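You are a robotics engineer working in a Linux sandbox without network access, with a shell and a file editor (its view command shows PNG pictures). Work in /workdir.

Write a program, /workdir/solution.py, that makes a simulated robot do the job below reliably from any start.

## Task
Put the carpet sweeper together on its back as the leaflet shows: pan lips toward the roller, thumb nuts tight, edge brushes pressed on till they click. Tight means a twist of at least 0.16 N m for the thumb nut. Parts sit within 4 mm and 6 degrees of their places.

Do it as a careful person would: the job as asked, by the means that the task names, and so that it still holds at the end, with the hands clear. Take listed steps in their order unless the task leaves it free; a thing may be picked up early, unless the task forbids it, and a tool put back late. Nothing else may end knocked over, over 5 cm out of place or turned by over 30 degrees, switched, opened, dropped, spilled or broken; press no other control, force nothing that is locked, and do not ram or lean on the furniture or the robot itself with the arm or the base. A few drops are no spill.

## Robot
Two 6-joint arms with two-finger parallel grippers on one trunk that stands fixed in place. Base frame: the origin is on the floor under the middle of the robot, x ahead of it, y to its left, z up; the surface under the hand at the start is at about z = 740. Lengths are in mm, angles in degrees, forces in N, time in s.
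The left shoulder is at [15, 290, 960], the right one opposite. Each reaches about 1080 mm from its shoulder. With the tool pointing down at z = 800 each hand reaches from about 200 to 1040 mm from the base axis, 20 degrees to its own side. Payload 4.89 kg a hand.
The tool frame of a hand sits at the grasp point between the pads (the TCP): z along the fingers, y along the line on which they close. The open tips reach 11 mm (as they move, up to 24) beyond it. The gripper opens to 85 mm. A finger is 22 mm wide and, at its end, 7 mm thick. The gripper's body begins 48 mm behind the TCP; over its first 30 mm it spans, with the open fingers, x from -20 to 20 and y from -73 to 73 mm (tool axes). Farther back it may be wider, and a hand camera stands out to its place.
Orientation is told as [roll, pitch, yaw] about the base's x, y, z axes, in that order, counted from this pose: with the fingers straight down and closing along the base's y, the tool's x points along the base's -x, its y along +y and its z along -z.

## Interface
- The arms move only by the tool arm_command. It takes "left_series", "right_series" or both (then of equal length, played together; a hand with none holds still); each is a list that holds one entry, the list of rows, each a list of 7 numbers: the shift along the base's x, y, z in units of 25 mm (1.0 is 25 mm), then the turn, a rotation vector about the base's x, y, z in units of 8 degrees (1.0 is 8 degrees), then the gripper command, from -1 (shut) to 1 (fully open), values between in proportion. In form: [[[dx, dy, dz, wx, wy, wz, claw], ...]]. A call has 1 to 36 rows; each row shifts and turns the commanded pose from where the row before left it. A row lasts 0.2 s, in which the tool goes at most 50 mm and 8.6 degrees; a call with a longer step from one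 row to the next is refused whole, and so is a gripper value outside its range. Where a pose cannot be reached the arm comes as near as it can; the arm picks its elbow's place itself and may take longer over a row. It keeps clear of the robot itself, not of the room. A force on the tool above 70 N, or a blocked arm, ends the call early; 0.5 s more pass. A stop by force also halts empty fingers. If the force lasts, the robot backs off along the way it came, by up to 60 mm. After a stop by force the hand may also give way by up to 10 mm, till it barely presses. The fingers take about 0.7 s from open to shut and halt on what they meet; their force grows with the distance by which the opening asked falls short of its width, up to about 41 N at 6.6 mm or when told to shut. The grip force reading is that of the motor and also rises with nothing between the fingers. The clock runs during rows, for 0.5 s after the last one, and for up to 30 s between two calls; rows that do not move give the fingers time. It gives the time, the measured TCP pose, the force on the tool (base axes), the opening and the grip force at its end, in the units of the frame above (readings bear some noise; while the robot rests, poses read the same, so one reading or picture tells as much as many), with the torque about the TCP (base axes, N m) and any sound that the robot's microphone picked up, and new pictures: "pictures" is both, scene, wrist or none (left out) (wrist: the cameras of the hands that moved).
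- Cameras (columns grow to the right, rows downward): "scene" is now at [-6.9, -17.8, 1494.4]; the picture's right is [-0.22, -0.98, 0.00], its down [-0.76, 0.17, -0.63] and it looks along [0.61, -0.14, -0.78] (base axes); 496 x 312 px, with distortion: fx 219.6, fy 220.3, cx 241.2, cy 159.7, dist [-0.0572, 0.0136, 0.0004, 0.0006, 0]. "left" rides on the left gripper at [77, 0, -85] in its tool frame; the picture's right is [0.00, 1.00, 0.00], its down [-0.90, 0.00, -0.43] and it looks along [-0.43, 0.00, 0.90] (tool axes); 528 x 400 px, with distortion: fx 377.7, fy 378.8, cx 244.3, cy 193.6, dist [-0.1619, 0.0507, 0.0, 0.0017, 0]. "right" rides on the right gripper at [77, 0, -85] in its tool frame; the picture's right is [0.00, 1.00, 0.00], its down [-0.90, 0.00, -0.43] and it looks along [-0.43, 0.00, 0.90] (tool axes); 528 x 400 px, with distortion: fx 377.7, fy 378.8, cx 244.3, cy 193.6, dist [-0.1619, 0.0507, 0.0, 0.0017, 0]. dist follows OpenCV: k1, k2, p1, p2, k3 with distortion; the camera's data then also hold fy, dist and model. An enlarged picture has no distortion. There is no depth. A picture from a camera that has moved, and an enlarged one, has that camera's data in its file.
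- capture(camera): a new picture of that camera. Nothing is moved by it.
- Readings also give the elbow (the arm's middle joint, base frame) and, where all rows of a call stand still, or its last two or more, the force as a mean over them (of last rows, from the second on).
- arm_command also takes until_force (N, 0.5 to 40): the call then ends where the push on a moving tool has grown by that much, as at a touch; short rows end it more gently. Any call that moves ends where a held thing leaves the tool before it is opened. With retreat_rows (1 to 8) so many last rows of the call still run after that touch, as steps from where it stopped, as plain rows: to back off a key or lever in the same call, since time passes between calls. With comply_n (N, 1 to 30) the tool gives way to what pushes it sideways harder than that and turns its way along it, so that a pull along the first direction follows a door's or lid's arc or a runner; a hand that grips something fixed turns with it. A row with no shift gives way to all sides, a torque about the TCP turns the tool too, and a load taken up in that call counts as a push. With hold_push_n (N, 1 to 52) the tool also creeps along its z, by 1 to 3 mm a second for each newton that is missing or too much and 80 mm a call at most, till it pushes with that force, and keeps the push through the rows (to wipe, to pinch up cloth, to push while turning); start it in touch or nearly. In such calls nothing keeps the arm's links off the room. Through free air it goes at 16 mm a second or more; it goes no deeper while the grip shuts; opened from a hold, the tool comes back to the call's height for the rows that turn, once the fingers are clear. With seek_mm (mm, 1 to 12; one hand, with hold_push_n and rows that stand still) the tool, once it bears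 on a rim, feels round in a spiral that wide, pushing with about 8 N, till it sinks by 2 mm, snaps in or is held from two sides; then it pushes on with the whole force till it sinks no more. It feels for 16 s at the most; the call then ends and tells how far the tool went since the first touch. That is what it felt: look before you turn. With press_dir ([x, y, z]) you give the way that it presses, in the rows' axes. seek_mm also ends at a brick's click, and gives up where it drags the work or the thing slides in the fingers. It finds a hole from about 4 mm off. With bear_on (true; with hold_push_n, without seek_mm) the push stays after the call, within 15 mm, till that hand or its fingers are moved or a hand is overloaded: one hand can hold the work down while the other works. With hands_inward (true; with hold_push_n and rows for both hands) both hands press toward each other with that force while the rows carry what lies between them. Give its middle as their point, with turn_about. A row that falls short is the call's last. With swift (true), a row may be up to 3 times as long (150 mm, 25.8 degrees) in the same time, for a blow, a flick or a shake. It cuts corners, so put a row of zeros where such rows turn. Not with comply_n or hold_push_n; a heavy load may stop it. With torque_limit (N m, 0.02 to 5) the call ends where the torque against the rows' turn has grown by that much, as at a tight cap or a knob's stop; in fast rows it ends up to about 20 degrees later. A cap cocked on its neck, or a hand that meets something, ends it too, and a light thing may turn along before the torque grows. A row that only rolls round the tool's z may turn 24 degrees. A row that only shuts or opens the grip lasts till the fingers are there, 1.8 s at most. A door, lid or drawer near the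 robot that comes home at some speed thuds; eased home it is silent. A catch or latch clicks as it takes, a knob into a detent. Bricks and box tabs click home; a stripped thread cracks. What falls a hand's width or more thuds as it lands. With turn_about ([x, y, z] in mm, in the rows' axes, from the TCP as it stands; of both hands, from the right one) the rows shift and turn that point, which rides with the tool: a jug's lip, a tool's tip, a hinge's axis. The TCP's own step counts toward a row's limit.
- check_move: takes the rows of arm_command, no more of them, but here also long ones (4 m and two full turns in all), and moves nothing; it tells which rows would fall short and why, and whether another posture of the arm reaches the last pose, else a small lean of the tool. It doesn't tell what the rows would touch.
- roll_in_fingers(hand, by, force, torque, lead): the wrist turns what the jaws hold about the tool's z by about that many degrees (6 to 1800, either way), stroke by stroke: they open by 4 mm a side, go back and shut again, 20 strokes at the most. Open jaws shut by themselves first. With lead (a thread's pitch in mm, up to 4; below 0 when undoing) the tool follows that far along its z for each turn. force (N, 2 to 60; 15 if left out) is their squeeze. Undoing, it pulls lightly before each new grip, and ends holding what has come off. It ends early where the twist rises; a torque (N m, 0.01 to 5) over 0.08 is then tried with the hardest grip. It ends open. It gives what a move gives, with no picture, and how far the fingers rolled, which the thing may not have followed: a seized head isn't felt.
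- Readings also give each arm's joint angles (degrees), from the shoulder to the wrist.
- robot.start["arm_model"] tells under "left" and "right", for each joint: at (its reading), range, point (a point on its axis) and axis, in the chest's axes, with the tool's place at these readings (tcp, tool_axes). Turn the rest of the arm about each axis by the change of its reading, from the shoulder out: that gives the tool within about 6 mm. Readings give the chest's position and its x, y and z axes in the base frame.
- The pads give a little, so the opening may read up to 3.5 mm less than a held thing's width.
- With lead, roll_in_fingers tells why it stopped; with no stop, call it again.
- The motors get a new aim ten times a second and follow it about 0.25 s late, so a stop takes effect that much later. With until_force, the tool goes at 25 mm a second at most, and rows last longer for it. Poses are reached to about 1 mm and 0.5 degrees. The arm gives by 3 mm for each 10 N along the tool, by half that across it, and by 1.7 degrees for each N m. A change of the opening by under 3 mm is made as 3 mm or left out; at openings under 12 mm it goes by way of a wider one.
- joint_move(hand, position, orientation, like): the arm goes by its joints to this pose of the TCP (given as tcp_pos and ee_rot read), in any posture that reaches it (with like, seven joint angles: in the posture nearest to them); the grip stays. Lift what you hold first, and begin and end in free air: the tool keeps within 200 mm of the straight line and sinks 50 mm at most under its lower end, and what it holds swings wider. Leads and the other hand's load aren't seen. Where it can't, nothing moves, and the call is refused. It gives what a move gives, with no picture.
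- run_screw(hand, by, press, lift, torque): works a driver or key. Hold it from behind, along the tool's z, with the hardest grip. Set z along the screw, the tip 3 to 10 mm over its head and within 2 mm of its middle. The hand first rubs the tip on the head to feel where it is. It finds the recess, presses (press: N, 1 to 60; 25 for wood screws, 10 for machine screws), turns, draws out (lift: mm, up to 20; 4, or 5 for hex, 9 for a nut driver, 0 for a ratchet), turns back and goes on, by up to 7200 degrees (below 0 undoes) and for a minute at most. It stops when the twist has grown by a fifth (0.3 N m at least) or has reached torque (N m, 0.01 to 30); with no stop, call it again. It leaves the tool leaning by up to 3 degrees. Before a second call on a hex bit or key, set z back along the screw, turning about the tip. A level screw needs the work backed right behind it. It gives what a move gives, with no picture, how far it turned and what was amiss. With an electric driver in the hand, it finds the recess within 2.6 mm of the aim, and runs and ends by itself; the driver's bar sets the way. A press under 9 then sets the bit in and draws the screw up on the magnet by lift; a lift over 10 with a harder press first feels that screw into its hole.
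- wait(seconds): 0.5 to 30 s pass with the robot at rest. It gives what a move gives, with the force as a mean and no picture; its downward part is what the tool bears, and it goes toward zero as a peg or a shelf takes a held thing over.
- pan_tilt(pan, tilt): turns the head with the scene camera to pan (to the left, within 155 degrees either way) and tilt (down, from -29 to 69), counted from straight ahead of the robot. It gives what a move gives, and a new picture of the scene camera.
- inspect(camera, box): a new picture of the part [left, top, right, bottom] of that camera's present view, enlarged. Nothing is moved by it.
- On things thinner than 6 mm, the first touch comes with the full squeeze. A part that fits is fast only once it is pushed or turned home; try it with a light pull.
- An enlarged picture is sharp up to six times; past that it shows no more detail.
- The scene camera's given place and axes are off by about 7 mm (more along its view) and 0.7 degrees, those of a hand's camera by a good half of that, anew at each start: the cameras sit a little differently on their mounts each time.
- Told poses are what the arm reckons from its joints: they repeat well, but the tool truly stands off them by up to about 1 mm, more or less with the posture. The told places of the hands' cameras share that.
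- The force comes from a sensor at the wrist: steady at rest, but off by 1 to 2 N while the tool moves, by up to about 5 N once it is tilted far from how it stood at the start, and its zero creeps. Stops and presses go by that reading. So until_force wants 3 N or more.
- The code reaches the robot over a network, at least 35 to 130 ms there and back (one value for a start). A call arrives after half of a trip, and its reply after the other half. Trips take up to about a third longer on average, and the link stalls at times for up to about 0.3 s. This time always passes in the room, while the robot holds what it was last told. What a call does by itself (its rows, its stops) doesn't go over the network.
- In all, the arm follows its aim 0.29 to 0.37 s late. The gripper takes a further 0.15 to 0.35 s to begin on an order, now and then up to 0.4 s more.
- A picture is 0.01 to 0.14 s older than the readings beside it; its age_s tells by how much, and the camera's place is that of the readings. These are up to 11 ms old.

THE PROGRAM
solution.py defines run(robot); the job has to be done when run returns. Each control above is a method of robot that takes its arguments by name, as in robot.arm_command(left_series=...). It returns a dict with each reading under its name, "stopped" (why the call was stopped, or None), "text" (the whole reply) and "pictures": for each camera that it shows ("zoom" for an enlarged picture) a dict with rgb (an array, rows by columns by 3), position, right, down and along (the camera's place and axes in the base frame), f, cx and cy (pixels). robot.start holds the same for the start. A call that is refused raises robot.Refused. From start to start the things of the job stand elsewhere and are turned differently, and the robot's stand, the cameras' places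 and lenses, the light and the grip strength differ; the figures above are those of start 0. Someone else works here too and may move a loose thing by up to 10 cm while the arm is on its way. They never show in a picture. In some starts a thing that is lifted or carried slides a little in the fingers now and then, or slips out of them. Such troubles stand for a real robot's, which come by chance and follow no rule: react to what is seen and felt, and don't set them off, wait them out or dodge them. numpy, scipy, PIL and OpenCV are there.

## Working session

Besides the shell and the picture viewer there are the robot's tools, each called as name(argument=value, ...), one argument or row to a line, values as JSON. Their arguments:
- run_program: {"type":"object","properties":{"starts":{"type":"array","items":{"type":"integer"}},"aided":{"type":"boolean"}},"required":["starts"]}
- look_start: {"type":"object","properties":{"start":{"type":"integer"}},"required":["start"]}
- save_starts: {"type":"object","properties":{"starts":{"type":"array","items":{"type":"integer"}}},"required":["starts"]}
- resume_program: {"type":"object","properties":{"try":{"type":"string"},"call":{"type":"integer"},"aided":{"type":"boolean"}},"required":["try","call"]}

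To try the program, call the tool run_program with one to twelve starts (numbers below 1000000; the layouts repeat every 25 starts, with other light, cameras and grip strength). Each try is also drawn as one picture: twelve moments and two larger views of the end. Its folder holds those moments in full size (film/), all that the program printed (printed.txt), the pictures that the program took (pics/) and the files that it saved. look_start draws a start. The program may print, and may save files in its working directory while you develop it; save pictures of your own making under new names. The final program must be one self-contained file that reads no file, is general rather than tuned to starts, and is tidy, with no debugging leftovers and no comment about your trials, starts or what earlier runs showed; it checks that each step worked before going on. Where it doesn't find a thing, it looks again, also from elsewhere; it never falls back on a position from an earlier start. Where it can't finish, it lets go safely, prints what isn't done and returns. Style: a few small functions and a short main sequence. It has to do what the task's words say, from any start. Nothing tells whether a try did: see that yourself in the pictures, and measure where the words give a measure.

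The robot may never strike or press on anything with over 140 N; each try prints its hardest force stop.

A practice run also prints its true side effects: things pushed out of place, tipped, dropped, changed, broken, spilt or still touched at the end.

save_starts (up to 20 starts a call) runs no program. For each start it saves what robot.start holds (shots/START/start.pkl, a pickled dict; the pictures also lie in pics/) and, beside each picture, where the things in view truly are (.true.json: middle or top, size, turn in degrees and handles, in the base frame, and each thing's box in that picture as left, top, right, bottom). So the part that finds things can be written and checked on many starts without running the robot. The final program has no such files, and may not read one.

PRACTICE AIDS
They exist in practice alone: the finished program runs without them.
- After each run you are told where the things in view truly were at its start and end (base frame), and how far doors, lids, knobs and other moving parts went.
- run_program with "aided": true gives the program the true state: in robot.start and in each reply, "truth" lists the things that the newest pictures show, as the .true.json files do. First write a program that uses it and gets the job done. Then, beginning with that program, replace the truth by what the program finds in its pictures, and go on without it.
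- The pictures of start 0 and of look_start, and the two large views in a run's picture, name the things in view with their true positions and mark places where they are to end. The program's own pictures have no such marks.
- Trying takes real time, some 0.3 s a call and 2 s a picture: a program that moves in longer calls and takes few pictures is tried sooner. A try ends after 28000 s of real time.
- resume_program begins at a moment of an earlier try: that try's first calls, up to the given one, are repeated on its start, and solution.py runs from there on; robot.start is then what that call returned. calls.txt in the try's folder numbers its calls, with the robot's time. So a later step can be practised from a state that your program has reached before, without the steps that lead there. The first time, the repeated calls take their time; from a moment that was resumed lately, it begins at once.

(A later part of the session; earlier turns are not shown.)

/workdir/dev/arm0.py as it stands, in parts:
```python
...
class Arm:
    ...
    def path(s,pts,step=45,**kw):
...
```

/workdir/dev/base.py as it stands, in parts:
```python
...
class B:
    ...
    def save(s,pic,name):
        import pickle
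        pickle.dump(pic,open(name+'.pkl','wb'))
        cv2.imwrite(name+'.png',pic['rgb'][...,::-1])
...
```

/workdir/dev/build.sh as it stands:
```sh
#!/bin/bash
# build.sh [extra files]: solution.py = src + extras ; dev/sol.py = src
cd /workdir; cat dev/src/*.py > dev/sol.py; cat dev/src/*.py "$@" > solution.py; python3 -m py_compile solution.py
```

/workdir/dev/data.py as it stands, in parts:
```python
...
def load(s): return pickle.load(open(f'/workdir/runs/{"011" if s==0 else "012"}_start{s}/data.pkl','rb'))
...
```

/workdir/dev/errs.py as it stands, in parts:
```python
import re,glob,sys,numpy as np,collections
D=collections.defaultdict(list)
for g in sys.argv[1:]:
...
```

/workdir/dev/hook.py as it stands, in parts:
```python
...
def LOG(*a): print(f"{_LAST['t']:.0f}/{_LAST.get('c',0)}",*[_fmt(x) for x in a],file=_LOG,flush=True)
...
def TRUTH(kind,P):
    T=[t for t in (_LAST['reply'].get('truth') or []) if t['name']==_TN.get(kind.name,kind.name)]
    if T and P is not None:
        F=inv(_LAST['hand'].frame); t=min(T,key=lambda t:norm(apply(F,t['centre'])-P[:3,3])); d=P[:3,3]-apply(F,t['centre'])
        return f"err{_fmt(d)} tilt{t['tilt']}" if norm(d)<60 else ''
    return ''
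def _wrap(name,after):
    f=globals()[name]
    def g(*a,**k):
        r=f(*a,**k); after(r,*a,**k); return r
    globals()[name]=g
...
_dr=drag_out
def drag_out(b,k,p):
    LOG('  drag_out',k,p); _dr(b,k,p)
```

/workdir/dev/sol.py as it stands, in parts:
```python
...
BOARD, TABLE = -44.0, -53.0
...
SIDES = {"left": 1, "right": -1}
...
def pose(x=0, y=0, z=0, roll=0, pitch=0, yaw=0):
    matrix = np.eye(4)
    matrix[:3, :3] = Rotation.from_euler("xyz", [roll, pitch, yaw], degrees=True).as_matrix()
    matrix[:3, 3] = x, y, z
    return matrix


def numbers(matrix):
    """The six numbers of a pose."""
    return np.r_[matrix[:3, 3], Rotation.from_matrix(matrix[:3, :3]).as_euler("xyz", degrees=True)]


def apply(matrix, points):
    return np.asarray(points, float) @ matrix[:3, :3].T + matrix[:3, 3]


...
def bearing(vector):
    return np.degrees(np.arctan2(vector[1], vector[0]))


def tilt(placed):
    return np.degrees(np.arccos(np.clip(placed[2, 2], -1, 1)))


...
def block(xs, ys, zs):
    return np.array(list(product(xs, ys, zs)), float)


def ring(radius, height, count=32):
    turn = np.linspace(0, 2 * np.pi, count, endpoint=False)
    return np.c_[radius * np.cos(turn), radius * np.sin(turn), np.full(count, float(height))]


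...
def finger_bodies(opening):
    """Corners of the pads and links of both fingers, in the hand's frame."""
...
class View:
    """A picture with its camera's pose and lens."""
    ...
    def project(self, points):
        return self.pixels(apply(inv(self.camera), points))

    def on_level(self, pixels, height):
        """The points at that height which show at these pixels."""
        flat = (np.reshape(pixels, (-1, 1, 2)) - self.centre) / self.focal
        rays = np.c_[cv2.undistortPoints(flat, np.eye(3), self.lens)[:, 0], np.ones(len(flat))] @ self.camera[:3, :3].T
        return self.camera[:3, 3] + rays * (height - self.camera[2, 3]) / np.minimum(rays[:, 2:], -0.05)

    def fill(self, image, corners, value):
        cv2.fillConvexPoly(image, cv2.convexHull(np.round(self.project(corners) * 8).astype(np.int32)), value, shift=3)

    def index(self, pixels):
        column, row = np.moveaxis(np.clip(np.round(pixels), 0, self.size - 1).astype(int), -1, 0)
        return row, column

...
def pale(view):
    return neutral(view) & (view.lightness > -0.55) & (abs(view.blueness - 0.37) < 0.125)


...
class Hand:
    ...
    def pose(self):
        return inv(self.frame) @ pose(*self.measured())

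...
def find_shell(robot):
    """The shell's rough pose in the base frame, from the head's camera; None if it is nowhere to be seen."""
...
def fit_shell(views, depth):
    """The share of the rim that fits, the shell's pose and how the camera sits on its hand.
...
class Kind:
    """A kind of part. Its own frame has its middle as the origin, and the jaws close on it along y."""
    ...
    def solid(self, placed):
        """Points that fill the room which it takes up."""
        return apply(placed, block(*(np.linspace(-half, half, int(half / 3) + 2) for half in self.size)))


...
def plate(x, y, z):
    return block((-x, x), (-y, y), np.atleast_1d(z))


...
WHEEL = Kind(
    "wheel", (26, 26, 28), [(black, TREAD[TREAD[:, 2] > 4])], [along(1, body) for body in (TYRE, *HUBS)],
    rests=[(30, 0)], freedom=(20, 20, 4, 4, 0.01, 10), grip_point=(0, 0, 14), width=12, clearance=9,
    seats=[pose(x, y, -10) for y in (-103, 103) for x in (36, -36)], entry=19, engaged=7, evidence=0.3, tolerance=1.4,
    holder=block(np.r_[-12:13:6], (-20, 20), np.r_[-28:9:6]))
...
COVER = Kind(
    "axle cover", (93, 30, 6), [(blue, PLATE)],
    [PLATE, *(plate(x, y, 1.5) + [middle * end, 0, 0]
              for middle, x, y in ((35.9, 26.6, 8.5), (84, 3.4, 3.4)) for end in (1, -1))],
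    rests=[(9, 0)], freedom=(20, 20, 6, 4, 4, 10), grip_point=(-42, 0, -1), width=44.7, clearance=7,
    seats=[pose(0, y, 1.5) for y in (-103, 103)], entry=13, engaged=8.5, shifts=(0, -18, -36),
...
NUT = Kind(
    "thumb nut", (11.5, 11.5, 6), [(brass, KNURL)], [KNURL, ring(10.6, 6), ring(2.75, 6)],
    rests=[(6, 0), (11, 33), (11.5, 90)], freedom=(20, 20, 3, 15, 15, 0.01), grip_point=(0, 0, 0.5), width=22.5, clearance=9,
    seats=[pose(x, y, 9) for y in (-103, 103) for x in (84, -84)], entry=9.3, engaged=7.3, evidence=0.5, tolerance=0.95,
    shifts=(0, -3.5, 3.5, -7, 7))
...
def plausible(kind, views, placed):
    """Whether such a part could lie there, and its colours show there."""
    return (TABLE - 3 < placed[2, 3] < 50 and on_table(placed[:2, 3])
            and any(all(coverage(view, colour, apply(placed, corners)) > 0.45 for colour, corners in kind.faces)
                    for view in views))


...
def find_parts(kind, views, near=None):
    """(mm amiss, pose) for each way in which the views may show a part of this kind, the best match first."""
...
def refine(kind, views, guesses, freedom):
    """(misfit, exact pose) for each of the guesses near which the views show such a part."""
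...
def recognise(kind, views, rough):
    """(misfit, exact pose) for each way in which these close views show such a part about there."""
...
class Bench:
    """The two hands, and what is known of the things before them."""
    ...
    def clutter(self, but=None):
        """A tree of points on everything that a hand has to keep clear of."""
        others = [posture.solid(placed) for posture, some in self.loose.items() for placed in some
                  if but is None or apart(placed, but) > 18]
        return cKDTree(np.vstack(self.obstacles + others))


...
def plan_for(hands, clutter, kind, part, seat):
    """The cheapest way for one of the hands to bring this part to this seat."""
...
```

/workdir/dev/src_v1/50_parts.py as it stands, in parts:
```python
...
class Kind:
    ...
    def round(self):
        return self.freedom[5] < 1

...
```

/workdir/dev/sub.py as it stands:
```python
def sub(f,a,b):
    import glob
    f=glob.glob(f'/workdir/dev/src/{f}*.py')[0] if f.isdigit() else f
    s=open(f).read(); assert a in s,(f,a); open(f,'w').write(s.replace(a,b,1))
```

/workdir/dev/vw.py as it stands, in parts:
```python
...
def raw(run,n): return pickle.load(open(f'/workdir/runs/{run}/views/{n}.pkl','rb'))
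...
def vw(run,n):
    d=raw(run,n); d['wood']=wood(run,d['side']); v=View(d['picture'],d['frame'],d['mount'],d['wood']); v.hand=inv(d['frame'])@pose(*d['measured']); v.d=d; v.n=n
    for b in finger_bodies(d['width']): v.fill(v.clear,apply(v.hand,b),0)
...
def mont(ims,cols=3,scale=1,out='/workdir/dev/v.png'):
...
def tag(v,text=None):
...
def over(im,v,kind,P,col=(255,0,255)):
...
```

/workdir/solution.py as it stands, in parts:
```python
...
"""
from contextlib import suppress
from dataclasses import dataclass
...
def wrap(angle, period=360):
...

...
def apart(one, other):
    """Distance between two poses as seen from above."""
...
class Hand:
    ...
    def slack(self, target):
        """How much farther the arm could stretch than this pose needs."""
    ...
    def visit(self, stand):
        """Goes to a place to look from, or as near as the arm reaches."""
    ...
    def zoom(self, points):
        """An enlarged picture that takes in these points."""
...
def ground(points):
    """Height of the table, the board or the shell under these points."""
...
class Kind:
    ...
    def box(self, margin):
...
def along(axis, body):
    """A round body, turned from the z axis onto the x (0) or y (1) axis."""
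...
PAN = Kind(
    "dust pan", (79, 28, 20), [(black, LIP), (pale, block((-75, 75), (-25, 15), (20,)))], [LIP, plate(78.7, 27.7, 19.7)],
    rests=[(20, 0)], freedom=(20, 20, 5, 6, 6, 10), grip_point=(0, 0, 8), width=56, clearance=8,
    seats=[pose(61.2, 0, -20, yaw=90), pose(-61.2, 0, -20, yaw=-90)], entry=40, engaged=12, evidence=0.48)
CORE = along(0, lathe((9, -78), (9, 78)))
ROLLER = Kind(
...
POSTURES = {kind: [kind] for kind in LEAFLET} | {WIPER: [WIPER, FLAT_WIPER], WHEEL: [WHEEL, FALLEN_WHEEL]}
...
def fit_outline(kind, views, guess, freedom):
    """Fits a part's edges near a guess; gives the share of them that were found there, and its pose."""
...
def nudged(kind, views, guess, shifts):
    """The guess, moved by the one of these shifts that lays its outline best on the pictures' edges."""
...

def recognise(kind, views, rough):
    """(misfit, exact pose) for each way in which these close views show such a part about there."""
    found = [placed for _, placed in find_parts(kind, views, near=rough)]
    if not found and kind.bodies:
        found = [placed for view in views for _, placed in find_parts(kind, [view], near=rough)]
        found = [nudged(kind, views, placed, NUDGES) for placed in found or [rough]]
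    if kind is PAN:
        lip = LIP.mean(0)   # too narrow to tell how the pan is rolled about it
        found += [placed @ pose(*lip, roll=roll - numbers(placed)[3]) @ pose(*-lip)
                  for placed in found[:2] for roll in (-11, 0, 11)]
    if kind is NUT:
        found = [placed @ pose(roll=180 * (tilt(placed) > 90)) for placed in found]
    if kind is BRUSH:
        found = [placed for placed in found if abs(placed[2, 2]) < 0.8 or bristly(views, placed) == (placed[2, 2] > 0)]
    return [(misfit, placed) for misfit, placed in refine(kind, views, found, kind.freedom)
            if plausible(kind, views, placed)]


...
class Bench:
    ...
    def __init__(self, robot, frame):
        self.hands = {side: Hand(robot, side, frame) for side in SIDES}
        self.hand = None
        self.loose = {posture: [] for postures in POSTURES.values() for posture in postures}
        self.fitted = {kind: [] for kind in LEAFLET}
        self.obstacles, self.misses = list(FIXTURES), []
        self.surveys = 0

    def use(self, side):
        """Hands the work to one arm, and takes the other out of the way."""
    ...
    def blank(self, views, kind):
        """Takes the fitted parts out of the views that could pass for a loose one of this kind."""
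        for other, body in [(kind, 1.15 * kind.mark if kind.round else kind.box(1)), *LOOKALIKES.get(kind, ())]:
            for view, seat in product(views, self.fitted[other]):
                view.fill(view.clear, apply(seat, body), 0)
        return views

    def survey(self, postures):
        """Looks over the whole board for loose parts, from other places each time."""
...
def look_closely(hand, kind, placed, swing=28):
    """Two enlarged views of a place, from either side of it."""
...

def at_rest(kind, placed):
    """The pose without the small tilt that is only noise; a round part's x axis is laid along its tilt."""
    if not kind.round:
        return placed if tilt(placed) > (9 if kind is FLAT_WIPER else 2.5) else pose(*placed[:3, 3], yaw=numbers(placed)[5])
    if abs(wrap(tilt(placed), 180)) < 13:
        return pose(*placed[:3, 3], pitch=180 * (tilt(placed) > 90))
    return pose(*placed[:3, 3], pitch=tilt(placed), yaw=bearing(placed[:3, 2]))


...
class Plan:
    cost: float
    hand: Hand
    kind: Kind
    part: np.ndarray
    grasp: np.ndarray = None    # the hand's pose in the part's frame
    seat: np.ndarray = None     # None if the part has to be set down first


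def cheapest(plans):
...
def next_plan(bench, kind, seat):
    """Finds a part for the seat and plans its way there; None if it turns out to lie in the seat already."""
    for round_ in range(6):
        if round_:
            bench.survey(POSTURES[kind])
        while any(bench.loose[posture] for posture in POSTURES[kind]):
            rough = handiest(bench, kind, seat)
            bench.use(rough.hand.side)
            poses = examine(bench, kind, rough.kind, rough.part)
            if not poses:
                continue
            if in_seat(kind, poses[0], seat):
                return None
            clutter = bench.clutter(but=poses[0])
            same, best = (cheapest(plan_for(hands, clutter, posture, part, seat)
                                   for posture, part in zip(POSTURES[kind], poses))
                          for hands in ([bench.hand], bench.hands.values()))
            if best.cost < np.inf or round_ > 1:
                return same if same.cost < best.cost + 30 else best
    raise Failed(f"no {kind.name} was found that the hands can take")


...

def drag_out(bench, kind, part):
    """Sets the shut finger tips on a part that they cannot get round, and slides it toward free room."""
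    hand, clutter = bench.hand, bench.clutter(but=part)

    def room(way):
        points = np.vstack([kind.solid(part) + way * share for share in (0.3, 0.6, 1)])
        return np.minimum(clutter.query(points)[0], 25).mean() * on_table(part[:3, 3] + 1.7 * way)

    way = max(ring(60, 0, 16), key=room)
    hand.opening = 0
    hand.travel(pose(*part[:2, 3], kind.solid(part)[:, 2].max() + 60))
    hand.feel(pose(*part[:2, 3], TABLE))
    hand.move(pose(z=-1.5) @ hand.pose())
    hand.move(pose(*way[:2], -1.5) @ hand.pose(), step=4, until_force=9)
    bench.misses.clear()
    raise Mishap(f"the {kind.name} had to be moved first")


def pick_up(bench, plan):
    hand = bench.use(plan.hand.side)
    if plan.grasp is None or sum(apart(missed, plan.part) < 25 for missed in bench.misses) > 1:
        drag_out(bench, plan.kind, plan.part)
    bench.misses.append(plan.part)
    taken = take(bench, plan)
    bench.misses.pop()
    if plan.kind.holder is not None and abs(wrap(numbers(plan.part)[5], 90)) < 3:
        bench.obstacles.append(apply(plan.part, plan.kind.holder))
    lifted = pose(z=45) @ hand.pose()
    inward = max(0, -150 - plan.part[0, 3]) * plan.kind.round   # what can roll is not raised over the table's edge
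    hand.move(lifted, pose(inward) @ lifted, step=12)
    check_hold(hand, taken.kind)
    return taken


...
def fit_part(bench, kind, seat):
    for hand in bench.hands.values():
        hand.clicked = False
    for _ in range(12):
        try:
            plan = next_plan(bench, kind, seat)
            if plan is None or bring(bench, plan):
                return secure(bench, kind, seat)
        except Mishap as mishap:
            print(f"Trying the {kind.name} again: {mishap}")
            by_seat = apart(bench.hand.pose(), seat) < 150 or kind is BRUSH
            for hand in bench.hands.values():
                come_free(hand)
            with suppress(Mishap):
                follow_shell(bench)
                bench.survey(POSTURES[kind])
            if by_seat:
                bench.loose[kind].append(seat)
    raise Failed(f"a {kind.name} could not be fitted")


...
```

```bash
cd /workdir/dev && cat > conv.py <<'EOF'
# conv.py RUN : rebuilds views/N.pkl (N = picture number) of a try that ran without the hook
import sys,glob,json,os,pickle
from sol import *
from PIL import Image
def convert(run):
    st=pickle.load(open(f"../shots/{run.split('start')[1]}/start.pkl",'rb'))
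    class R: start=st
    frame=find_shell(R); P=[]
    for f in glob.glob(f'../runs/{run}/pics/*.png'):
        n,c=os.path.basename(f)[:-4].split('_')
        if int(n): p=json.load(open(f[:-3]+'json')); p['rgb']=np.array(Image.open(f).convert('RGB')); P.append((int(n),c,p))
    P.sort(key=first); os.makedirs(f'../runs/{run}/views',exist_ok=True)
    cam={s:inv(pose(*st[s+'_tcp_pos'],*st[s+'_ee_rot']))@View(st['pictures'][s],np.eye(4)).told for s in SIDES}
    def mk(p,s,fr,m):
        v=View(p,fr,m); h=v.told@inv(cam[s])
        for b in finger_bodies(85): v.fill(v.clear,apply(inv(fr)@h,b),0)
        return v,numbers(h)
    cal={}
    for s,i in (('right',0),('left',7)):
        vs=[mk(p,s,frame,np.eye(4))[0] for _,_,p in P[i:i+6]]
        share,shift,mount=max((fit_shell(vs,d) for d in (-16,-8,0,8,16)),key=first); cal[s]=frame@shift,mount; print(run,s,round(share,2),numbers(cal[s][0]).round(1),numbers(mount).round(1))
    for n,c,p in P:
        for s in SIDES:
            if c in (s,'zoom'): pickle.dump(dict(picture=p,frame=cal[s][0],mount=cal[s][1],measured=numbers(View(p,np.eye(4)).told@inv(cam[s])),width=85,side=s),open(f'../runs/{run}/views/{n}{s[0]}.pkl','wb'))
    for n,(s,i) in enumerate((('right',6),('left',13)),1): os.system(f'cp ../runs/{run}/views/{P[i][0]}{s[0]}.pkl ../runs/{run}/views/{n}.pkl')
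if __name__=='__main__':
    from multiprocessing import Pool
    Pool(2).map(convert,sys.argv[1:])
EOF
python3 conv.py 033_start1209 033_start1415 033_start1518 030_start301 && python3 - <<'EOF'
from vw import *
run='033_start1518'; seat=COVER.seats[0]
for a,b in ((251,253),(255,257),(279,282),(310,312),(341,343),(372,374),(376,378)):
  for s in 'lr':
    vs=[vw(run,f'{a}{s}'),vw(run,f'{b}{s}')]
    print(a,s,'seat',[(round(m,2),numbers(inv(seat)@p).round(1).tolist(),plausible(COVER,vs,p)) for m,p in refine(COVER,vs,[seat],COVER.freedom)],'rec',[(round(m,2),numbers(inv(seat)@p).round(1).tolist()) for m,p in recognise(COVER,vs,seat)])
EOF
```

```text
033_start1415 right 0.7 [ 619.1 -140.4  792.3    0.     0.    -3.4] [-7.2 -0.6  0.7 -0.4  0.2 -0.1]
033_start1415 left 0.69 [ 618.3 -140.6  792.6    0.     0.    -3.4] [-2.2  2.3 -3.9 -0.4 -0.1 -0.1]
030_start301 right 0.68 [ 619.5 -183.6  792.9    0.     0.   -13.6] [ 0.6 -2.9  0.9  0.1 -0.   0.3]
030_start301 left 0.71 [ 619.7 -183.4  792.3    0.     0.   -13.5] [ 3.2  1.4 -0.4 -0.1 -0.1 -0.1]
033_start1209 right 0.65 [689.4  29.9 793.2   0.    0.    1.3] [-2.2 -1.6  0.8  0.2  0.3  0. ]
033_start1209 left 0.77 [690.3  29.3 793.8   0.    0.    1.2] [-1.  -0.   7.3 -0.4 -0.   0.3]
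033_start1518 right 0.77 [ 585.2 -146.8  792.6    0.     0.   -12.4] [-0.4  3.9  5.2 -0.3  0.2 -0. ]
033_start1518 left 0.7 [ 585.  -146.8  793.     0.     0.   -12.6] [-1.4 -0.9  6.  -0.5  0.3  0.2]
251 l seat [(np.float64(0.47), [-0.5, 0.9, 0.1, -2.5, -4.0, 0.4], True)] rec [(np.float64(0.5), [-2.9, 1.2, 1.0, 2.4, 5.0, -179.3])]
251 r seat [(np.float64(0.23), [-1.2, 1.0, 6.9, 0.7, -3.5, 0.4], True)] rec [(np.float64(0.22), [-1.2, 1.0, 6.9, -0.7, 3.5, -179.6])]
255 l seat [(np.float64(0.55), [-1.1, 0.7, -1.2, -1.1, -3.8, 0.4], True)] rec [(np.float64(0.52), [-3.0, 0.6, -1.6, -1.1, -3.6, 0.3])]
255 r seat [(np.float64(0.27), [-0.9, 0.9, 6.5, 0.1, -3.8, 0.5], True)] rec [(np.float64(0.27), [-0.9, 0.9, 6.5, 0.1, -3.8, 0.5])]
279 l seat [(np.float64(0.48), [-0.4, 0.9, -0.0, -3.0, -3.9, 0.4], True)] rec [(np.float64(0.48), [-3.3, 0.9, -0.1, -3.6, -3.9, 0.4])]
279 r seat [(np.float64(0.19), [-1.0, 0.9, 6.7, 0.8, -3.6, 0.4], True)] rec [(np.float64(0.19), [-1.0, 0.9, 6.7, 0.9, -3.6, 0.4])]
310 l seat [(np.float64(0.55), [-0.3, 1.6, -0.5, -3.7, -3.9, 1.1], True)] rec [(np.float64(0.5), [-0.5, 1.7, -0.2, -4.7, -4.1, 1.1])]
310 r seat [(np.float64(0.17), [-0.6, 1.6, 6.3, 0.6, -3.8, 1.1], True)] rec [(np.float64(0.18), [-0.5, 1.6, 6.3, 0.7, -3.7, 1.1])]
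341 l seat [(np.float64(0.58), [-0.3, 2.1, -0.7, -2.8, -3.7, 1.1], True)] rec [(np.float64(0.5), [-0.1, 2.3, -0.0, -3.6, -4.3, 1.3])]
341 r seat [(np.float64(0.19), [-0.1, 2.2, 6.5, 1.0, -3.7, 1.2], True)] rec [(np.float64(0.21), [-0.1, 2.2, 6.5, 0.9, -3.6, 1.2])]
372 l seat [] rec [(np.float64(0.47), [-1.8, -0.7, -4.9, -0.7, -1.5, 0.8])]
372 r seat [(np.float64(0.33), [0.2, -0.8, 0.8, 0.7, 0.2, 0.4], True)] rec [(np.float64(0.32), [0.2, -0.8, 0.8, 0.7, 0.2, 0.4])]
376 l seat [] rec [(np.float64(0.52), [-1.8, -0.5, -5.3, -1.7, -1.5, 0.9])]
376 r seat [(np.float64(0.29), [0.3, -0.9, -0.0, 0.7, 0.1, 0.4], True)] rec [(np.float64(0.29), [0.3, -0.9, -0.1, 0.6, 0.0, 0.5])]
```

```bash
cd /workdir/dev && python3 - <<'EOF'
from vw import *
import glob,os
run='033_start1415'
for a,b in ((557,559),(585,587),(614,616),(642,644),(671,673),(700,702),(728,730),(756,758),(786,788),(814,816)):
    vs=[vw(run,f'{a}l'),vw(run,f'{b}l')]
    rough=pose(*vs[0].on_level(vs[0].size/2,BOARD+6)[0])
    r=min(recognise(NUT,vs,rough),key=first); print(a,round(r[0],2),numbers(r[1]),round(tilt(r[1])))
# top view of the area
v=vw(run,'570l'); v2=vw(run,'572l')
g=np.stack(np.meshgrid(np.arange(-230,-60,.4),np.arange(190,410,.4),indexing='ij'),-1)
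ims=[]
for w in (v2,vw(run,'557l'),vw(run,'559l')):
    px=w.project(np.dstack([g,np.full(g.shape[:2],BOARD+8)])).astype(np.float32); im=cv2.remap(w.rgb,px[...,0],px[...,1],1)
    for x in range(-220,-60,20): cv2.putText(im,str(x),(0,int((x+230)/.4)),0,.4,(255,255,0))
    for y in range(200,410,20): cv2.putText(im,str(y),(int((y-190)/.4),10),0,.4,(255,255,0))
    ims.append(im)
Image.fromarray(np.hstack([ims[0],ims[1][:,200:],ims[2][:,200:]])).save('v.png')
ns=sorted(int(os.path.basename(f).split('_')[0]) for f in glob.glob(f'../runs/{run}/pics/*left.png'))[2:5]
for n in ns: print([(round(a,1),numbers(p)) for a,p in find_parts(COVER,[vw(run,f'{n}l')])][:3])
EOF
```

```text
557 0.35 [-87.5 367.  -33.4 -39.4  88.7 -28.6] 89
585 0.29 [-87.9 367.3 -32.1 -28.1  88.4 -17.2] 89
614 0.28 [-87.3 367.4 -32.8 -43.7  88.7 -32. ] 89
642 0.31 [-87.5 367.3 -32.3 -26.2  88.5 -14.1] 89
671 0.34 [-87.4 367.4 -33.1 -41.7  88.8 -29.6] 89
700 0.31 [-87.3 367.5 -33.2 -60.6  88.6 -47.8] 89
728 0.3 [-87.5 367.2 -32.6 -50.   88.4 -37.6] 89
756 0.37 [-87.4 367.2 -32.7 -40.7  88.9 -27.1] 89
786 0.32 [-87.2 367.3 -32.6 -40.6  88.7 -27.7] 89
814 0.2 [-99.9 366.6 -32.7  99.2  88.3 -16.7] 90
[]
[(np.float64(0.4), array([-98.2, 310.7, -39.4,   0.9,  -1.9,  91.1])), (np.float64(0.5), array([-180.5,  310.5,  -38.4,    1. ,   -1.2,   90.2]))]
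[]
```

View /workdir/dev/v.png

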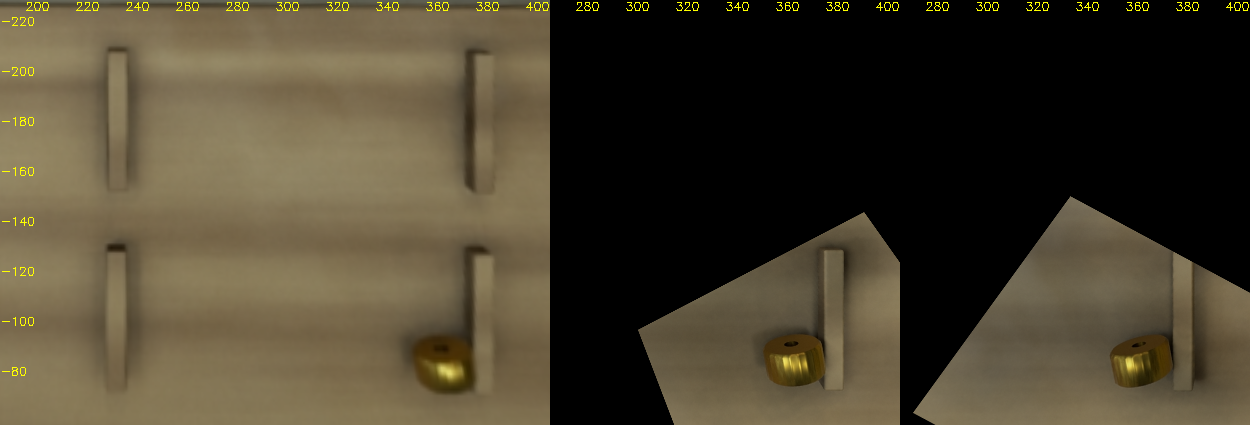

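```bash
cd /workdir/dev && cat > t_drag.py <<'EOF'
from vw import *
run='033_start1415'
class R: start=pickle.load(open('../shots/1415/start.pkl','rb'))
b=Bench(R,raw(run,'557l')['frame'])
for x in (-99,-179): b.obstacles.append(apply(pose(x,310.5,-33,yaw=90),COVER.holder))
for x,y in product((-8,77),(260,360)): b.obstacles.append(apply(pose(x,y,-13),WHEEL.holder))
part=pose(-87.5,367.3,-32.3,-26.2,88.5,-14.1)
for i in range(4):
    cl=b.clutter(but=part); p=plan_for([b.hands['left']],cl,NUT,part,NUT.seats[3]); T=p.part@p.grasp
    print(round(p.cost),numbers(T),'lowest',apply(T,np.vstack(finger_bodies(34.5)))[:,2].min().round(1))
    b.obstacles.append(apply(T@pose(z=3),np.vstack(finger_bodies(34.5)[:2])))
    cl=b.clutter(but=part)
    room=lambda way: np.minimum(cl.query(np.vstack([NUT.solid(p.part)+way*s for s in (.3,.6,1)]))[0],25).mean()
    print('   ',[(int(bearing(w)),round(float(room(w)),1)) for w in sorted(ring(60,0,16),key=room)[::-1][:5]])
EOF
python3 t_drag.py; awk '$2>1440 && $2<1520 {printf "%s:%s:%s ", $1,$2,substr($4,1,3)} END{print ""}' ../runs/033_start1415/calls.txt; grep -h -A7 "drag_out" ../runs/02*/log.txt | cut -c1-130 | grep -v "refine\|survey" | head -40
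```

```text
281 [-76.7 369.6 -14.7  -0.   40.7  12.1] lowest -40.1
    [(-157, 21.1), (-135, 20.6), (-112, 18.2), (-45, 18.0), (-90, 17.1)]
305 [-71.5 370.7 -16.6  -0.   40.7  12.1] lowest -42.0
    [(-157, 21.1), (-135, 20.5), (-112, 18.0), (-45, 16.7), (-90, 16.4)]
387 [-83.5 368.1 -11.2   0.   28.7  12.1] lowest -37.4
    [(-157, 20.3), (-135, 19.1), (-112, 16.9), (-45, 16.5), (45, 16.3)]
410 [-77.5 369.4 -14.6   0.   28.7  12.1] lowest -40.8
    [(-157, 20.2), (-135, 18.9), (-112, 16.5), (-45, 16.4), (45, 16.3)]
543:1441.3:arm 544:1441.4:cap 545:1443.6:arm 546:1443.6:cap 547:1446.0:arm 548:1446.0:cap 549:1450.4:arm 550:1453.9:arm 551:1454.0:cap 552:1456.2:arm 553:1456.2:cap 554:1458.4:arm 555:1458.5:cap 556:1461.5:arm 557:1464.9:arm 558:1465.0:ins 559:1467.5:arm 560:1467.6:ins 561:1471.3:arm 562:1474.0:arm 563:1476.7:arm 564:1477.8:arm 565:1479.4:arm 566:1482.8:arm 567:1482.9:ins 568:1485.6:arm 569:1485.7:ins 570:1489.0:arm 571:1489.1:cap 572:1491.2:arm 573:1491.3:cap 574:1493.7:arm 575:1493.7:cap 576:1498.7:arm 577:1501.9:arm 578:1502.0:cap 579:1504.1:arm 580:1504.2:cap 581:1506.3:arm 582:1506.4:cap 583:1509.4:arm 584:1512.7:arm 585:1512.8:ins 586:1515.3:arm 587:1515.4:ins 588:1519.1:arm 
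247/131   drag_out wiper strip [-167.8 -282 -35.9 -58.6 0.3 90]
255/133       * r touch [-167.7 -282.3 -4.6 -0.2 -0.1 -0.2] w 0.00 F [0 -0.4 0.7]
256/134       * r touch [-168 -282.2 -4.7 -0.2 -0.1 -0.2] w 0.00 F [-0.2 -0.7 0.5]
261/136   MISHAP the wiper strip had to be moved first right [-145.9 -227.6 -6.7 -0.2 -0.1 -0.2] w 0.00
269/142   follow_shell v54 [-0.2 0 0] 0.73 applied [0 0 0 0 0 0]
--
367/196   drag_out wiper strip [-163.9 -278.6 -36.4 -62.3 0.1 90]
375/198       * r touch [-163.7 -279.8 -5.9 0.3 -0.2 -0.1] w 0.00 F [1.1 -1.5 0.9]
376/199       * r touch [-163.8 -279.8 -5.9 0.3 -0.2 -0.1] w 0.00 F [0.4 -1.6 0.4]
381/201   MISHAP the wiper strip had to be moved first right [-141.1 -225.2 -7.7 0.2 -0.1 -0.1] w 0.00
389/207   follow_shell v80 [-0.2 -0.1 0] 0.73 applied [0 0 0 0 0 0]
--
487/261   drag_out wiper strip [-164 -278.8 -36.7 -62.5 0.3 90]
495/263       * r touch [-163.1 -279.7 -6.2 0 0 0] w 0.00 F [1.3 -1.6 -0.1]
496/264       * r touch [-163.1 -279.7 -6.1 0 -0.1 0] w 0.00 F [1.1 -1.4 0.2]
501/266   MISHAP the wiper strip had to be moved first right [-141.1 -224.6 -8 0 0 0] w 0.00
509/272   follow_shell v106 [-0.1 0.1 0] 0.78 applied [0 0 0 0 0 0]
--
393/201   drag_out axle cover [-54.6 179.7 -29 -37.7 0 1.1]
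400/203       * l touch [-55.1 179.5 -17.5 -0.1 0 -0.1] w 0.00 F [-0.3 -0.1 1.6]
401/204       * l touch [-55.1 179.5 -17.5 -0.1 0 -0.1] w 0.00 F [0 -0.1 1.2]
406/206   MISHAP the axle cover had to be moved first left [-114.3 180 -19.1 -0.1 0 -0.1] w 0.00
414/212   follow_shell v77 [0 -0.7 0.1] 0.52 applied [0 0 0 0 0 0]
442/229    examine right v85 axle cover [0 103 1.5] -> () 
--
444/253   drag_out dust pan [31.1 -211.2 -3.4 1.1 -5.5 113.3]
450/255       * r touch [31.2 -210.6 39.4 0.1 -0.1 -0.3] w 0.00 F [0.2 0.3 0.3]
450/256       * r touch [31.3 -210.5 39.3 0.1 -0.1 -0.3] w 0.00 F [0.3 -0.2 0]
455/258   MISHAP the dust pan had to be moved first right [90.3 -211.2 37.3 0.1 -0.1 -0.3] w 0.00
463/264   follow_shell v91 [0.5 0.4 0.3] 0.66 applied [0 0 0 0 0 0]
494/282    examine right v99 dust pan [33.7 -204.2 -18.9] -> ([27.4 -212.8 -7.9 10.7 -5.3 113]) err[2.6 1.6 -0.2] tilt23
--
441/228   drag_out wheel [29.7 320.1 -23.6 54.8 0 57.7]
448/230       * l touch [29.5 319.9 18.5 -0.1 -0.1 -0.1] w 0.00 F [1 -1.2 1.5]
449/231       * l touch [29.5 319.9 18.5 -0.1 -0.1 -0.1] w 0.00 F [0.5 -1.3 1.6]
454/233   MISHAP the wheel had to be moved first left [30.7 380.1 16.9 -0.1 -0.2 -0.1] w 0.00
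463/239   follow_shell v84 [-0.2 0.1 -0.1] 0.63 applied [0 0 0 0 0 0]
--
378/187   drag_out wiper strip [-106.2 16.7 -33.5 0 0 89.9]
385/189       * r touch [-106.2 17.5 12.3 -0.1 0.2 -0.1] w 0.00 F [0.3 0.5 1.3]
```

```bash
cd /workdir/dev && cat > t_top.py <<'EOF'
from vw import *
import time
run='033_start1209'
BOX=plate(78.7,19.7,(-27.7,27.7))
TP=Kind("toppled pan",(79,20,28),[(pale,BOX)],[BOX],rests=[(28,0)],freedom=(20,20,5,4,4,10),grip_point=(0,0,0),width=40,clearance=8,evidence=0.45,tolerance=4)
ims=[]
for n in ('97r','99r','118r','139r','113r','116r','134r','136r','183r','203r','205r','110l'):
    v=vw(run,n); t=time.time(); f=find_parts(TP,[v]); print(n,round(time.time()-t,1),[(round(float(a),1),numbers(p).round().tolist()) for a,p in f][:3])
    im=tag(v,n); m=pale(v); im[m]=im[m]*0.6+np.array([0,100,0])
    for a,p in f[:1]: over(im,v,TP,p)
    ims.append(im)
mont(ims,4,0.62)
print('truth',apply(inv(v.d['frame']),[878,-306,768]))
for a,b in ((113,116),(134,136),(183,185),(203,205)):
    print([(round(float(m),2),numbers(p).round().tolist()) for m,p in recognise(TP,[vw(run,f'{a}r'),vw(run,f'{b}r')],pose(180,-340,-25,yaw=82))][:2])
EOF
python3 t_top.py
```

```text
97r 0.0 [(1.0, [184.0, -342.0, -26.0, -5.0, 0.0, 81.0]), (3.0, [51.0, -4.0, 23.0, 2.0, 6.0, 94.0])]
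99r 0.0 []
118r 0.0 [(1.9, [182.0, -342.0, -22.0, -9.0, 3.0, 78.0])]
139r 0.0 [(3.1, [190.0, -417.0, -34.0, 2.0, -35.0, 133.0]), (3.3, [44.0, -10.0, 26.0, -24.0, 28.0, 79.0])]
113r 0.0 [(3.6, [189.0, -342.0, -31.0, -10.0, 6.0, 76.0])]
116r 0.0 [(3.4, [182.0, -344.0, -18.0, 4.0, -9.0, 81.0])]
134r 0.0 [(2.6, [174.0, -338.0, -13.0, -1.0, -8.0, 88.0])]
136r 0.0 [(1.8, [188.0, -342.0, -17.0, 2.0, -0.0, 78.0])]
183r 0.0 [(1.7, [190.0, -341.0, -28.0, -17.0, 10.0, 73.0])]
203r 0.0 []
205r 0.0 [(2.8, [188.0, -346.0, -18.0, 2.0, -3.0, 82.0])]
110l 0.0 []
truth [ 180.3 -339.3  -25.8]
[]
[]
[]
[]
```

View /workdir/dev/v.png

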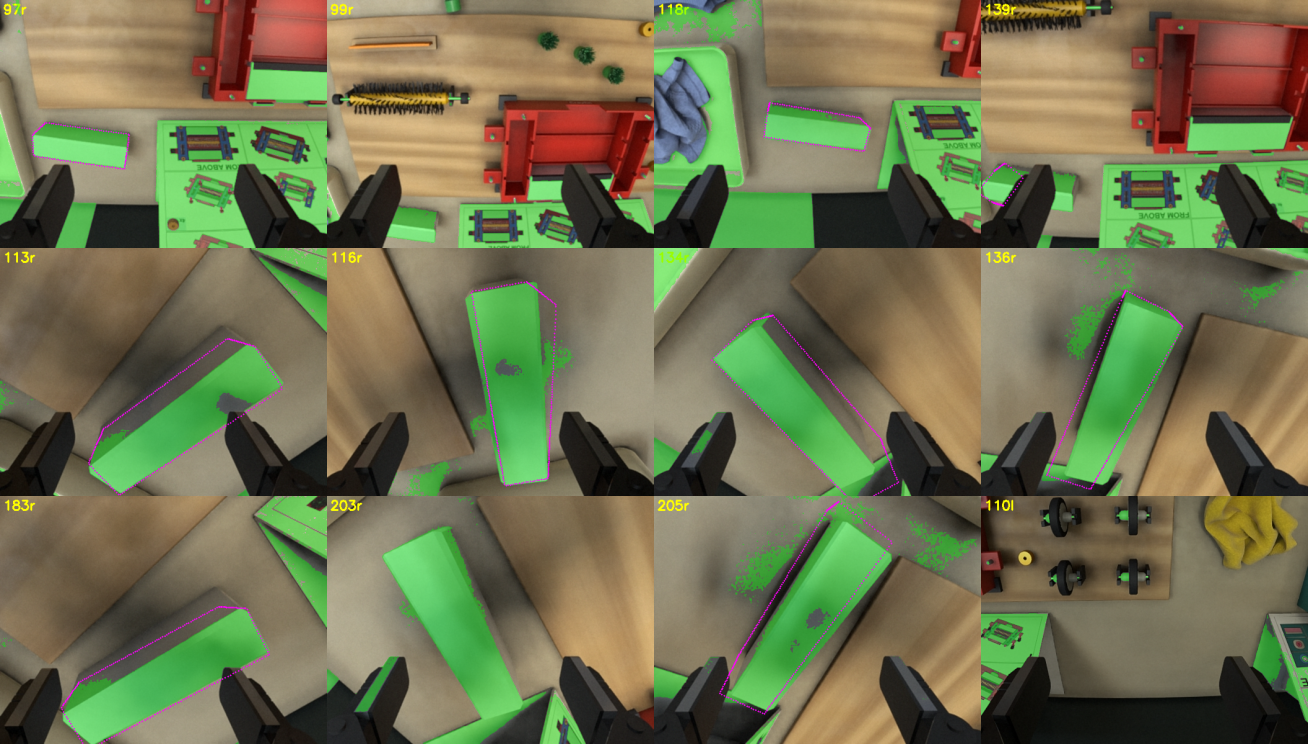

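```bash
cd /workdir/dev && cat > t_top.py <<'EOF'
from vw import *
run='033_start1209'
FLANK=plate(78.7,19.7,28)
TP=Kind("toppled pan",(79,20,28),[(pale,FLANK)],[FLANK],rests=[(28,0)],freedom=(20,20,5,3,3,10),grip_point=(0,0,0),width=40,clearance=8,evidence=0.4,tolerance=6)
for n in ('97r','99r','118r','139r','161r','163r','165r','167r','170r','172r','188r','110l'):
    v=vw(run,n); f=find_parts(TP,[v]); print(n,[(round(float(a),1),numbers(p).round().tolist()) for a,p in f][:3])
print('truth',apply(inv(v.d['frame']),[878,-306,768]))
for a,b in ((113,116),(134,136),(183,185),(203,205)):
    vs=[vw(run,f'{a}r'),vw(run,f'{b}r')]; r=recognise(TP,vs,pose(180,-340,-25,yaw=82))
    print([(round(float(m),2),numbers(p).round().tolist()) for m,p in r][:2])
    if r:
        p=min(r,key=first)[1]
        for v in vs:
            y=(inv(p)@v.camera)[1,3]; pts=block(np.r_[-60:61:10],(20*np.sign(y),),np.r_[-24:25:4])
            print('   ',round(y),np.median(v.lightness[v.index(v.project(apply(p,pts)))].reshape(13,-1),0))
EOF
python3 t_top.py
```

```text
97r [(1.1, [47.0, -39.0, 31.0, -6.0, 10.0, 87.0]), (1.8, [196.0, -484.0, -16.0, 7.0, 7.0, -177.0]), (3.4, [173.0, -331.0, -9.0, -27.0, -11.0, 92.0])]
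99r []
118r [(3.0, [177.0, -343.0, -20.0, -11.0, 5.0, 75.0])]
139r [(1.4, [38.0, -29.0, 22.0, -12.0, 13.0, 84.0])]
161r []
163r []
165r [(3.7, [146.0, -346.0, 5.0, -28.0, 2.0, 78.0])]
167r [(4.4, [319.0, -407.0, -25.0, -4.0, -4.0, 86.0]), (4.9, [179.0, -335.0, -20.0, -34.0, -21.0, 102.0])]
170r [(1.9, [144.0, -323.0, -27.0, -19.0, -15.0, 101.0]), (2.2, [105.0, -142.0, -2.0, -26.0, 6.0, 89.0]), (2.4, [102.0, -141.0, -1.0, -19.0, 3.0, 92.0])]
172r []
188r [(1.3, [52.0, -50.0, 29.0, -11.0, 18.0, 83.0]), (1.4, [197.0, -487.0, -18.0, 9.0, 4.0, -178.0]), (3.6, [179.0, -333.0, -17.0, -27.0, -12.0, 93.0])]
110l []
truth [ 180.3 -339.3  -25.8]
[(0.43, [183.0, -339.0, -26.0, -4.0, 1.0, 82.0])]
    84 [-0.9 -0.8 -0.8 -0.8 -0.8 -0.7 -0.7 -0.7 -0.7 -0.7 -0.6 -0.6 -0.6]
    0 [-0.2 -0.2 -0.2 -0.2 -0.2 -0.2 -0.2 -0.2 -0.2 -0.2 -0.3 -0.3 -0.3]
[]
[(0.43, [182.0, -339.0, -26.0, -4.0, 0.0, 82.0])]
    89 [-0.9 -0.8 -0.8 -0.8 -0.8 -0.7 -0.7 -0.7 -0.6 -0.6 -0.6 -0.6 -0.6]
    12 [-0.4 -0.3 -0.3 -0.3 -0.4 -0.3 -0.3 -0.3 -0.3 -0.3 -0.3 -0.3 -0.4]
[(0.55, [187.0, -341.0, -17.0, -8.0, -0.0, 82.0])]
    29 [-0.3 -0.3 -0.3 -0.2 -0.2 -0.2 -0.3 -0.2 -0.2 -0.2 -0.2 -0.2 -0.1]
    -58 [-0.8 -0.9 -0.9 -0.9 -1.1 -1.2 -1.4 -1.6 -1.4 -0.6 -0.5 -0.5 -0.4]
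```

```bash
cd /workdir/dev && python3 - <<'EOF'
from sub import sub
sub('50','''CORE = along(0,''','''FLANK = plate(78.7, 19.7, 27.7)
TOPPLED_PAN = Kind(
    "pan on its side", (79, 20, 28), [(pale, FLANK)], [FLANK, plate(78.7, 19.7, (-27.7, 27.7))],
    rests=[(28, 0)], freedom=(20, 20, 1, 0.5, 0.5, 10), grip_point=(0, 0, 0), width=40, clearance=8, tolerance=9)
CORE = along(0,''')
sub('50','''

def recognise(''','''SWEEP = np.array([pose(x, y, yaw=yaw) for x, y, yaw in product(range(-24, 25, 4), range(-30, 31, 2), range(-14, 15, 2))])


def recognise(''')
sub('60','''{posture: [] for postures in POSTURES.values() for posture in postures}''','''defaultdict(list)''')
sub('10','''from contextlib''','''from collections import defaultdict
from contextlib''')
sub('60','''product(views, self.fitted[other])''','''product(views, self.fitted.get(other, ()))''')
sub('60','''def at_rest(''','''def find_toppled_pan(bench):
    """A pan that lies on its side beside the shell, and the way in which its bottom faces; None if there is none."""
    bench.survey([TOPPLED_PAN])
    for rough in bench.loose.pop(TOPPLED_PAN):
        if ground(rough[:3, 3]) == 0:
            continue
        hand = bench.use(max(bench.hands.values(), key=lambda hand: hand.slack(pose(*rough[:3, 3]))).side)
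        views = look_closely(hand, TOPPLED_PAN, rough)
        for _, placed in refine(TOPPLED_PAN, views, [nudged(TOPPLED_PAN, views, rough, SWEEP)], TOPPLED_PAN.freedom):
            if plausible(TOPPLED_PAN, views, placed):
                facing = pose(*placed[:3, 3], yaw=wrap(numbers(placed)[5] + 90, 180))
                hand.visit(facing @ pose(-40, 0, 90))
                view = hand.zoom(apply(placed, TOPPLED_PAN.box(5)))
                face = apply(facing, block((-20,), np.r_[-60:61:10], np.r_[-24:25:4]))
                shades = np.median(view.lightness[view.index(view.project(face))].reshape(13, 13), 0)
                return placed, facing[:3, 0] * (1 if np.ptp(shades) > 0.7 else -1)   # the dark lip marks its top
    return None


def at_rest(''')
sub('70','''        if round_:
            bench.survey(POSTURES[kind])
''','''        if round_:
            bench.survey(POSTURES[kind])
        if round_ > 1 and kind is PAN and (toppled := find_toppled_pan(bench)):
            return Plan(0, bench.hand, TOPPLED_PAN, toppled[0], way=55 * toppled[1])
''')
sub('70','''set down first
''','''set down first
    way: np.ndarray = None      # where to drag a part that has no grasp, if not just toward free room
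''')
sub('80','''def drag_out(bench, kind, part):
    """Sets the shut finger tips on a part that they cannot get round, and slides it toward free room."""
    hand, clutter = bench.hand, bench.clutter(but=part)
''','''def drag_out(bench, plan):
    """Sets the shut finger tips on a part that they cannot take as it lies, and slides it away or rolls it over."""
    hand, kind, part, clutter = plan.hand, plan.kind, plan.part, bench.clutter(but=plan.part)
''')
sub('80','''    way = max(ring(60, 0, 16), key=room)
''','''    way = max(ring(60, 0, 16), key=room) if plan.way is None else plan.way
''')
sub('80','step=4, until_force=9)','step=4, until_force=20)')
sub('80','drag_out(bench, plan.kind, plan.part)','drag_out(bench, plan)')
sub('80','for _ in range(12):','for _ in range(18):')
sub('hook.py','''def drag_out(b,k,p):
    LOG('  drag_out',k,p); _dr(b,k,p)''','''def drag_out(b,p):
    LOG('  drag_out',p.kind,p.part,p.way); _dr(b,p)
_wrap('find_toppled_pan',lambda r,b: LOG('  toppled',f"v{_LAST['n']}",r,TRUTH(PAN,r[0]) if r else ''))''')
EOF
cd .. && dev/build.sh && cp dev/final_v10.py solution.py && cd dev && cat > t_top.py <<'EOF'
from vw import *
import time
run='033_start1209'; TP=TOPPLED_PAN; R=[]
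for n in ('97r','99r','118r','139r','161r','163r','165r','167r','170r','172r','188r','110l'):
    v=vw(run,n); f=find_parts(TP,[v]); print(n,[(round(float(a),1),numbers(p)[[0,1,2,5]].round().tolist()) for a,p in f][:4]); R+=[p for a,p in f if apart(p,pose(180,-340))<45]
for a,b in ((113,116),(134,136),(183,185),(203,205)):
    vs=[vw(run,f'{a}r'),vw(run,f'{b}r')]; t=time.time()
    print([(round(float(s),2),numbers(p)[[0,1,5]].round().tolist()) for r in R for s,p in [fit_outline(TP,vs,nudged(TP,vs,r,SWEEP),TP.freedom)]],round(time.time()-t,1))
vs=[vw(run,'80r'),vw(run,'82r')]
print('upright pan',[(round(float(s),2),numbers(p)[[0,1,5]].round().tolist()) for r in [pose(122,-333,-22,yaw=81)] for s,p in [fit_outline(TP,vs,nudged(TP,vs,r,SWEEP),TP.freedom)]])
EOF
python3 t_top.py
```

```text
97r [(1.7, [43.0, -26.0, 28.0, 92.0]), (3.1, [198.0, -486.0, -24.0, -178.0]), (4.9, [173.0, -337.0, -25.0, 88.0])]
99r []
118r [(3.4, [176.0, -342.0, -25.0, 77.0])]
139r [(4.5, [35.0, -26.0, 20.0, 84.0])]
161r [(6.4, [2.0, -103.0, 33.0, 102.0])]
163r []
165r [(5.9, [162.0, -337.0, -22.0, 88.0])]
167r [(4.1, [320.0, -417.0, -25.0, 87.0]), (6.2, [171.0, -339.0, -24.0, 86.0])]
170r [(3.9, [109.0, -140.0, -15.0, 102.0]), (4.3, [119.0, -139.0, -23.0, 101.0]), (4.9, [139.0, -334.0, -26.0, 89.0]), (5.3, [130.0, -333.0, -18.0, 91.0])]
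172r []
188r [(1.8, [49.0, -27.0, 28.0, 86.0]), (2.3, [200.0, -485.0, -23.0, 178.0]), (4.4, [172.0, -337.0, -25.0, 88.0])]
110l []
[(0.43, [181.0, -340.0, 82.0]), (0.43, [181.0, -339.0, 82.0]), (0.44, [181.0, -339.0, 82.0]), (0.44, [181.0, -339.0, 82.0]), (0.37, [141.0, -338.0, 82.0]), (0.44, [181.0, -341.0, 82.0])] 11.6
[(0.47, [181.0, -339.0, 82.0]), (0.51, [181.0, -338.0, 82.0]), (0.43, [181.0, -340.0, 82.0]), (0.51, [181.0, -338.0, 82.0]), (0.11, [142.0, -338.0, 88.0]), (0.5, [181.0, -340.0, 82.0])] 10.6
[(0.42, [180.0, -340.0, 82.0]), (0.47, [180.0, -339.0, 82.0]), (0.41, [181.0, -339.0, 82.0]), (0.41, [181.0, -339.0, 82.0]), (0.42, [140.0, -338.0, 82.0]), (0.45, [181.0, -339.0, 82.0])] 11.6
[(0.56, [181.0, -340.0, 82.0]), (0.57, [181.0, -338.0, 82.0]), (0.54, [180.0, -342.0, 82.0]), (0.54, [181.0, -341.0, 82.0]), (0.16, [169.0, -339.0, 92.0]), (0.54, [181.0, -340.0, 82.0])] 10.6
upright pan [(0.48, [117.0, -334.0, 81.0])]
```

```bash
cd /workdir/dev && python3 - <<'EOF'
from sub import sub
sub('50','[FLANK, plate(78.7, 19.7, (-27.7, 27.7))],','[FLANK],')
EOF
cd .. && dev/build.sh && cp dev/final_v10.py solution.py && cd dev && cat >> t_top.py <<'EOF'
ims=[]
for a,b in ((113,116),(203,205)):
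    vs=[vw(run,f'{a}r'),vw(run,f'{b}r')]; s,p=fit_outline(TP,vs,nudged(TP,vs,R[0],SWEEP),TP.freedom)
    ims+=[over(tag(v),v,TP,p) for v in vs]
mont(ims[:3],3,0.83)
EOF
python3 t_top.py | tail -5
```

```text
[(0.53, [182.0, -342.0, 82.0]), (0.55, [182.0, -339.0, 82.0]), (0.58, [182.0, -339.0, 82.0]), (0.47, [181.0, -340.0, 82.0]), (0.43, [138.0, -360.0, 82.0]), (0.54, [182.0, -342.0, 82.0])] 5.1
[(0.55, [182.0, -340.0, 82.0]), (0.42, [181.0, -338.0, 82.0]), (0.53, [181.0, -340.0, 82.0]), (0.51, [182.0, -340.0, 82.0]), (0.46, [145.0, -309.0, 82.0]), (0.55, [182.0, -340.0, 82.0])] 4.8
[(0.55, [180.0, -348.0, 82.0]), (0.57, [182.0, -339.0, 82.0]), (0.55, [182.0, -339.0, 82.0]), (0.58, [182.0, -339.0, 82.0]), (0.41, [142.0, -330.0, 82.0]), (0.53, [181.0, -341.0, 82.0])] 5.4
[(0.6, [181.0, -341.0, 82.0]), (0.61, [181.0, -338.0, 82.0]), (0.39, [181.0, -341.0, 83.0]), (0.61, [181.0, -338.0, 82.0]), (0.43, [141.0, -338.0, 82.0]), (0.63, [181.0, -341.0, 82.0])] 5.4
upright pan [(0.25, [111.0, -346.0, 81.0])]
```

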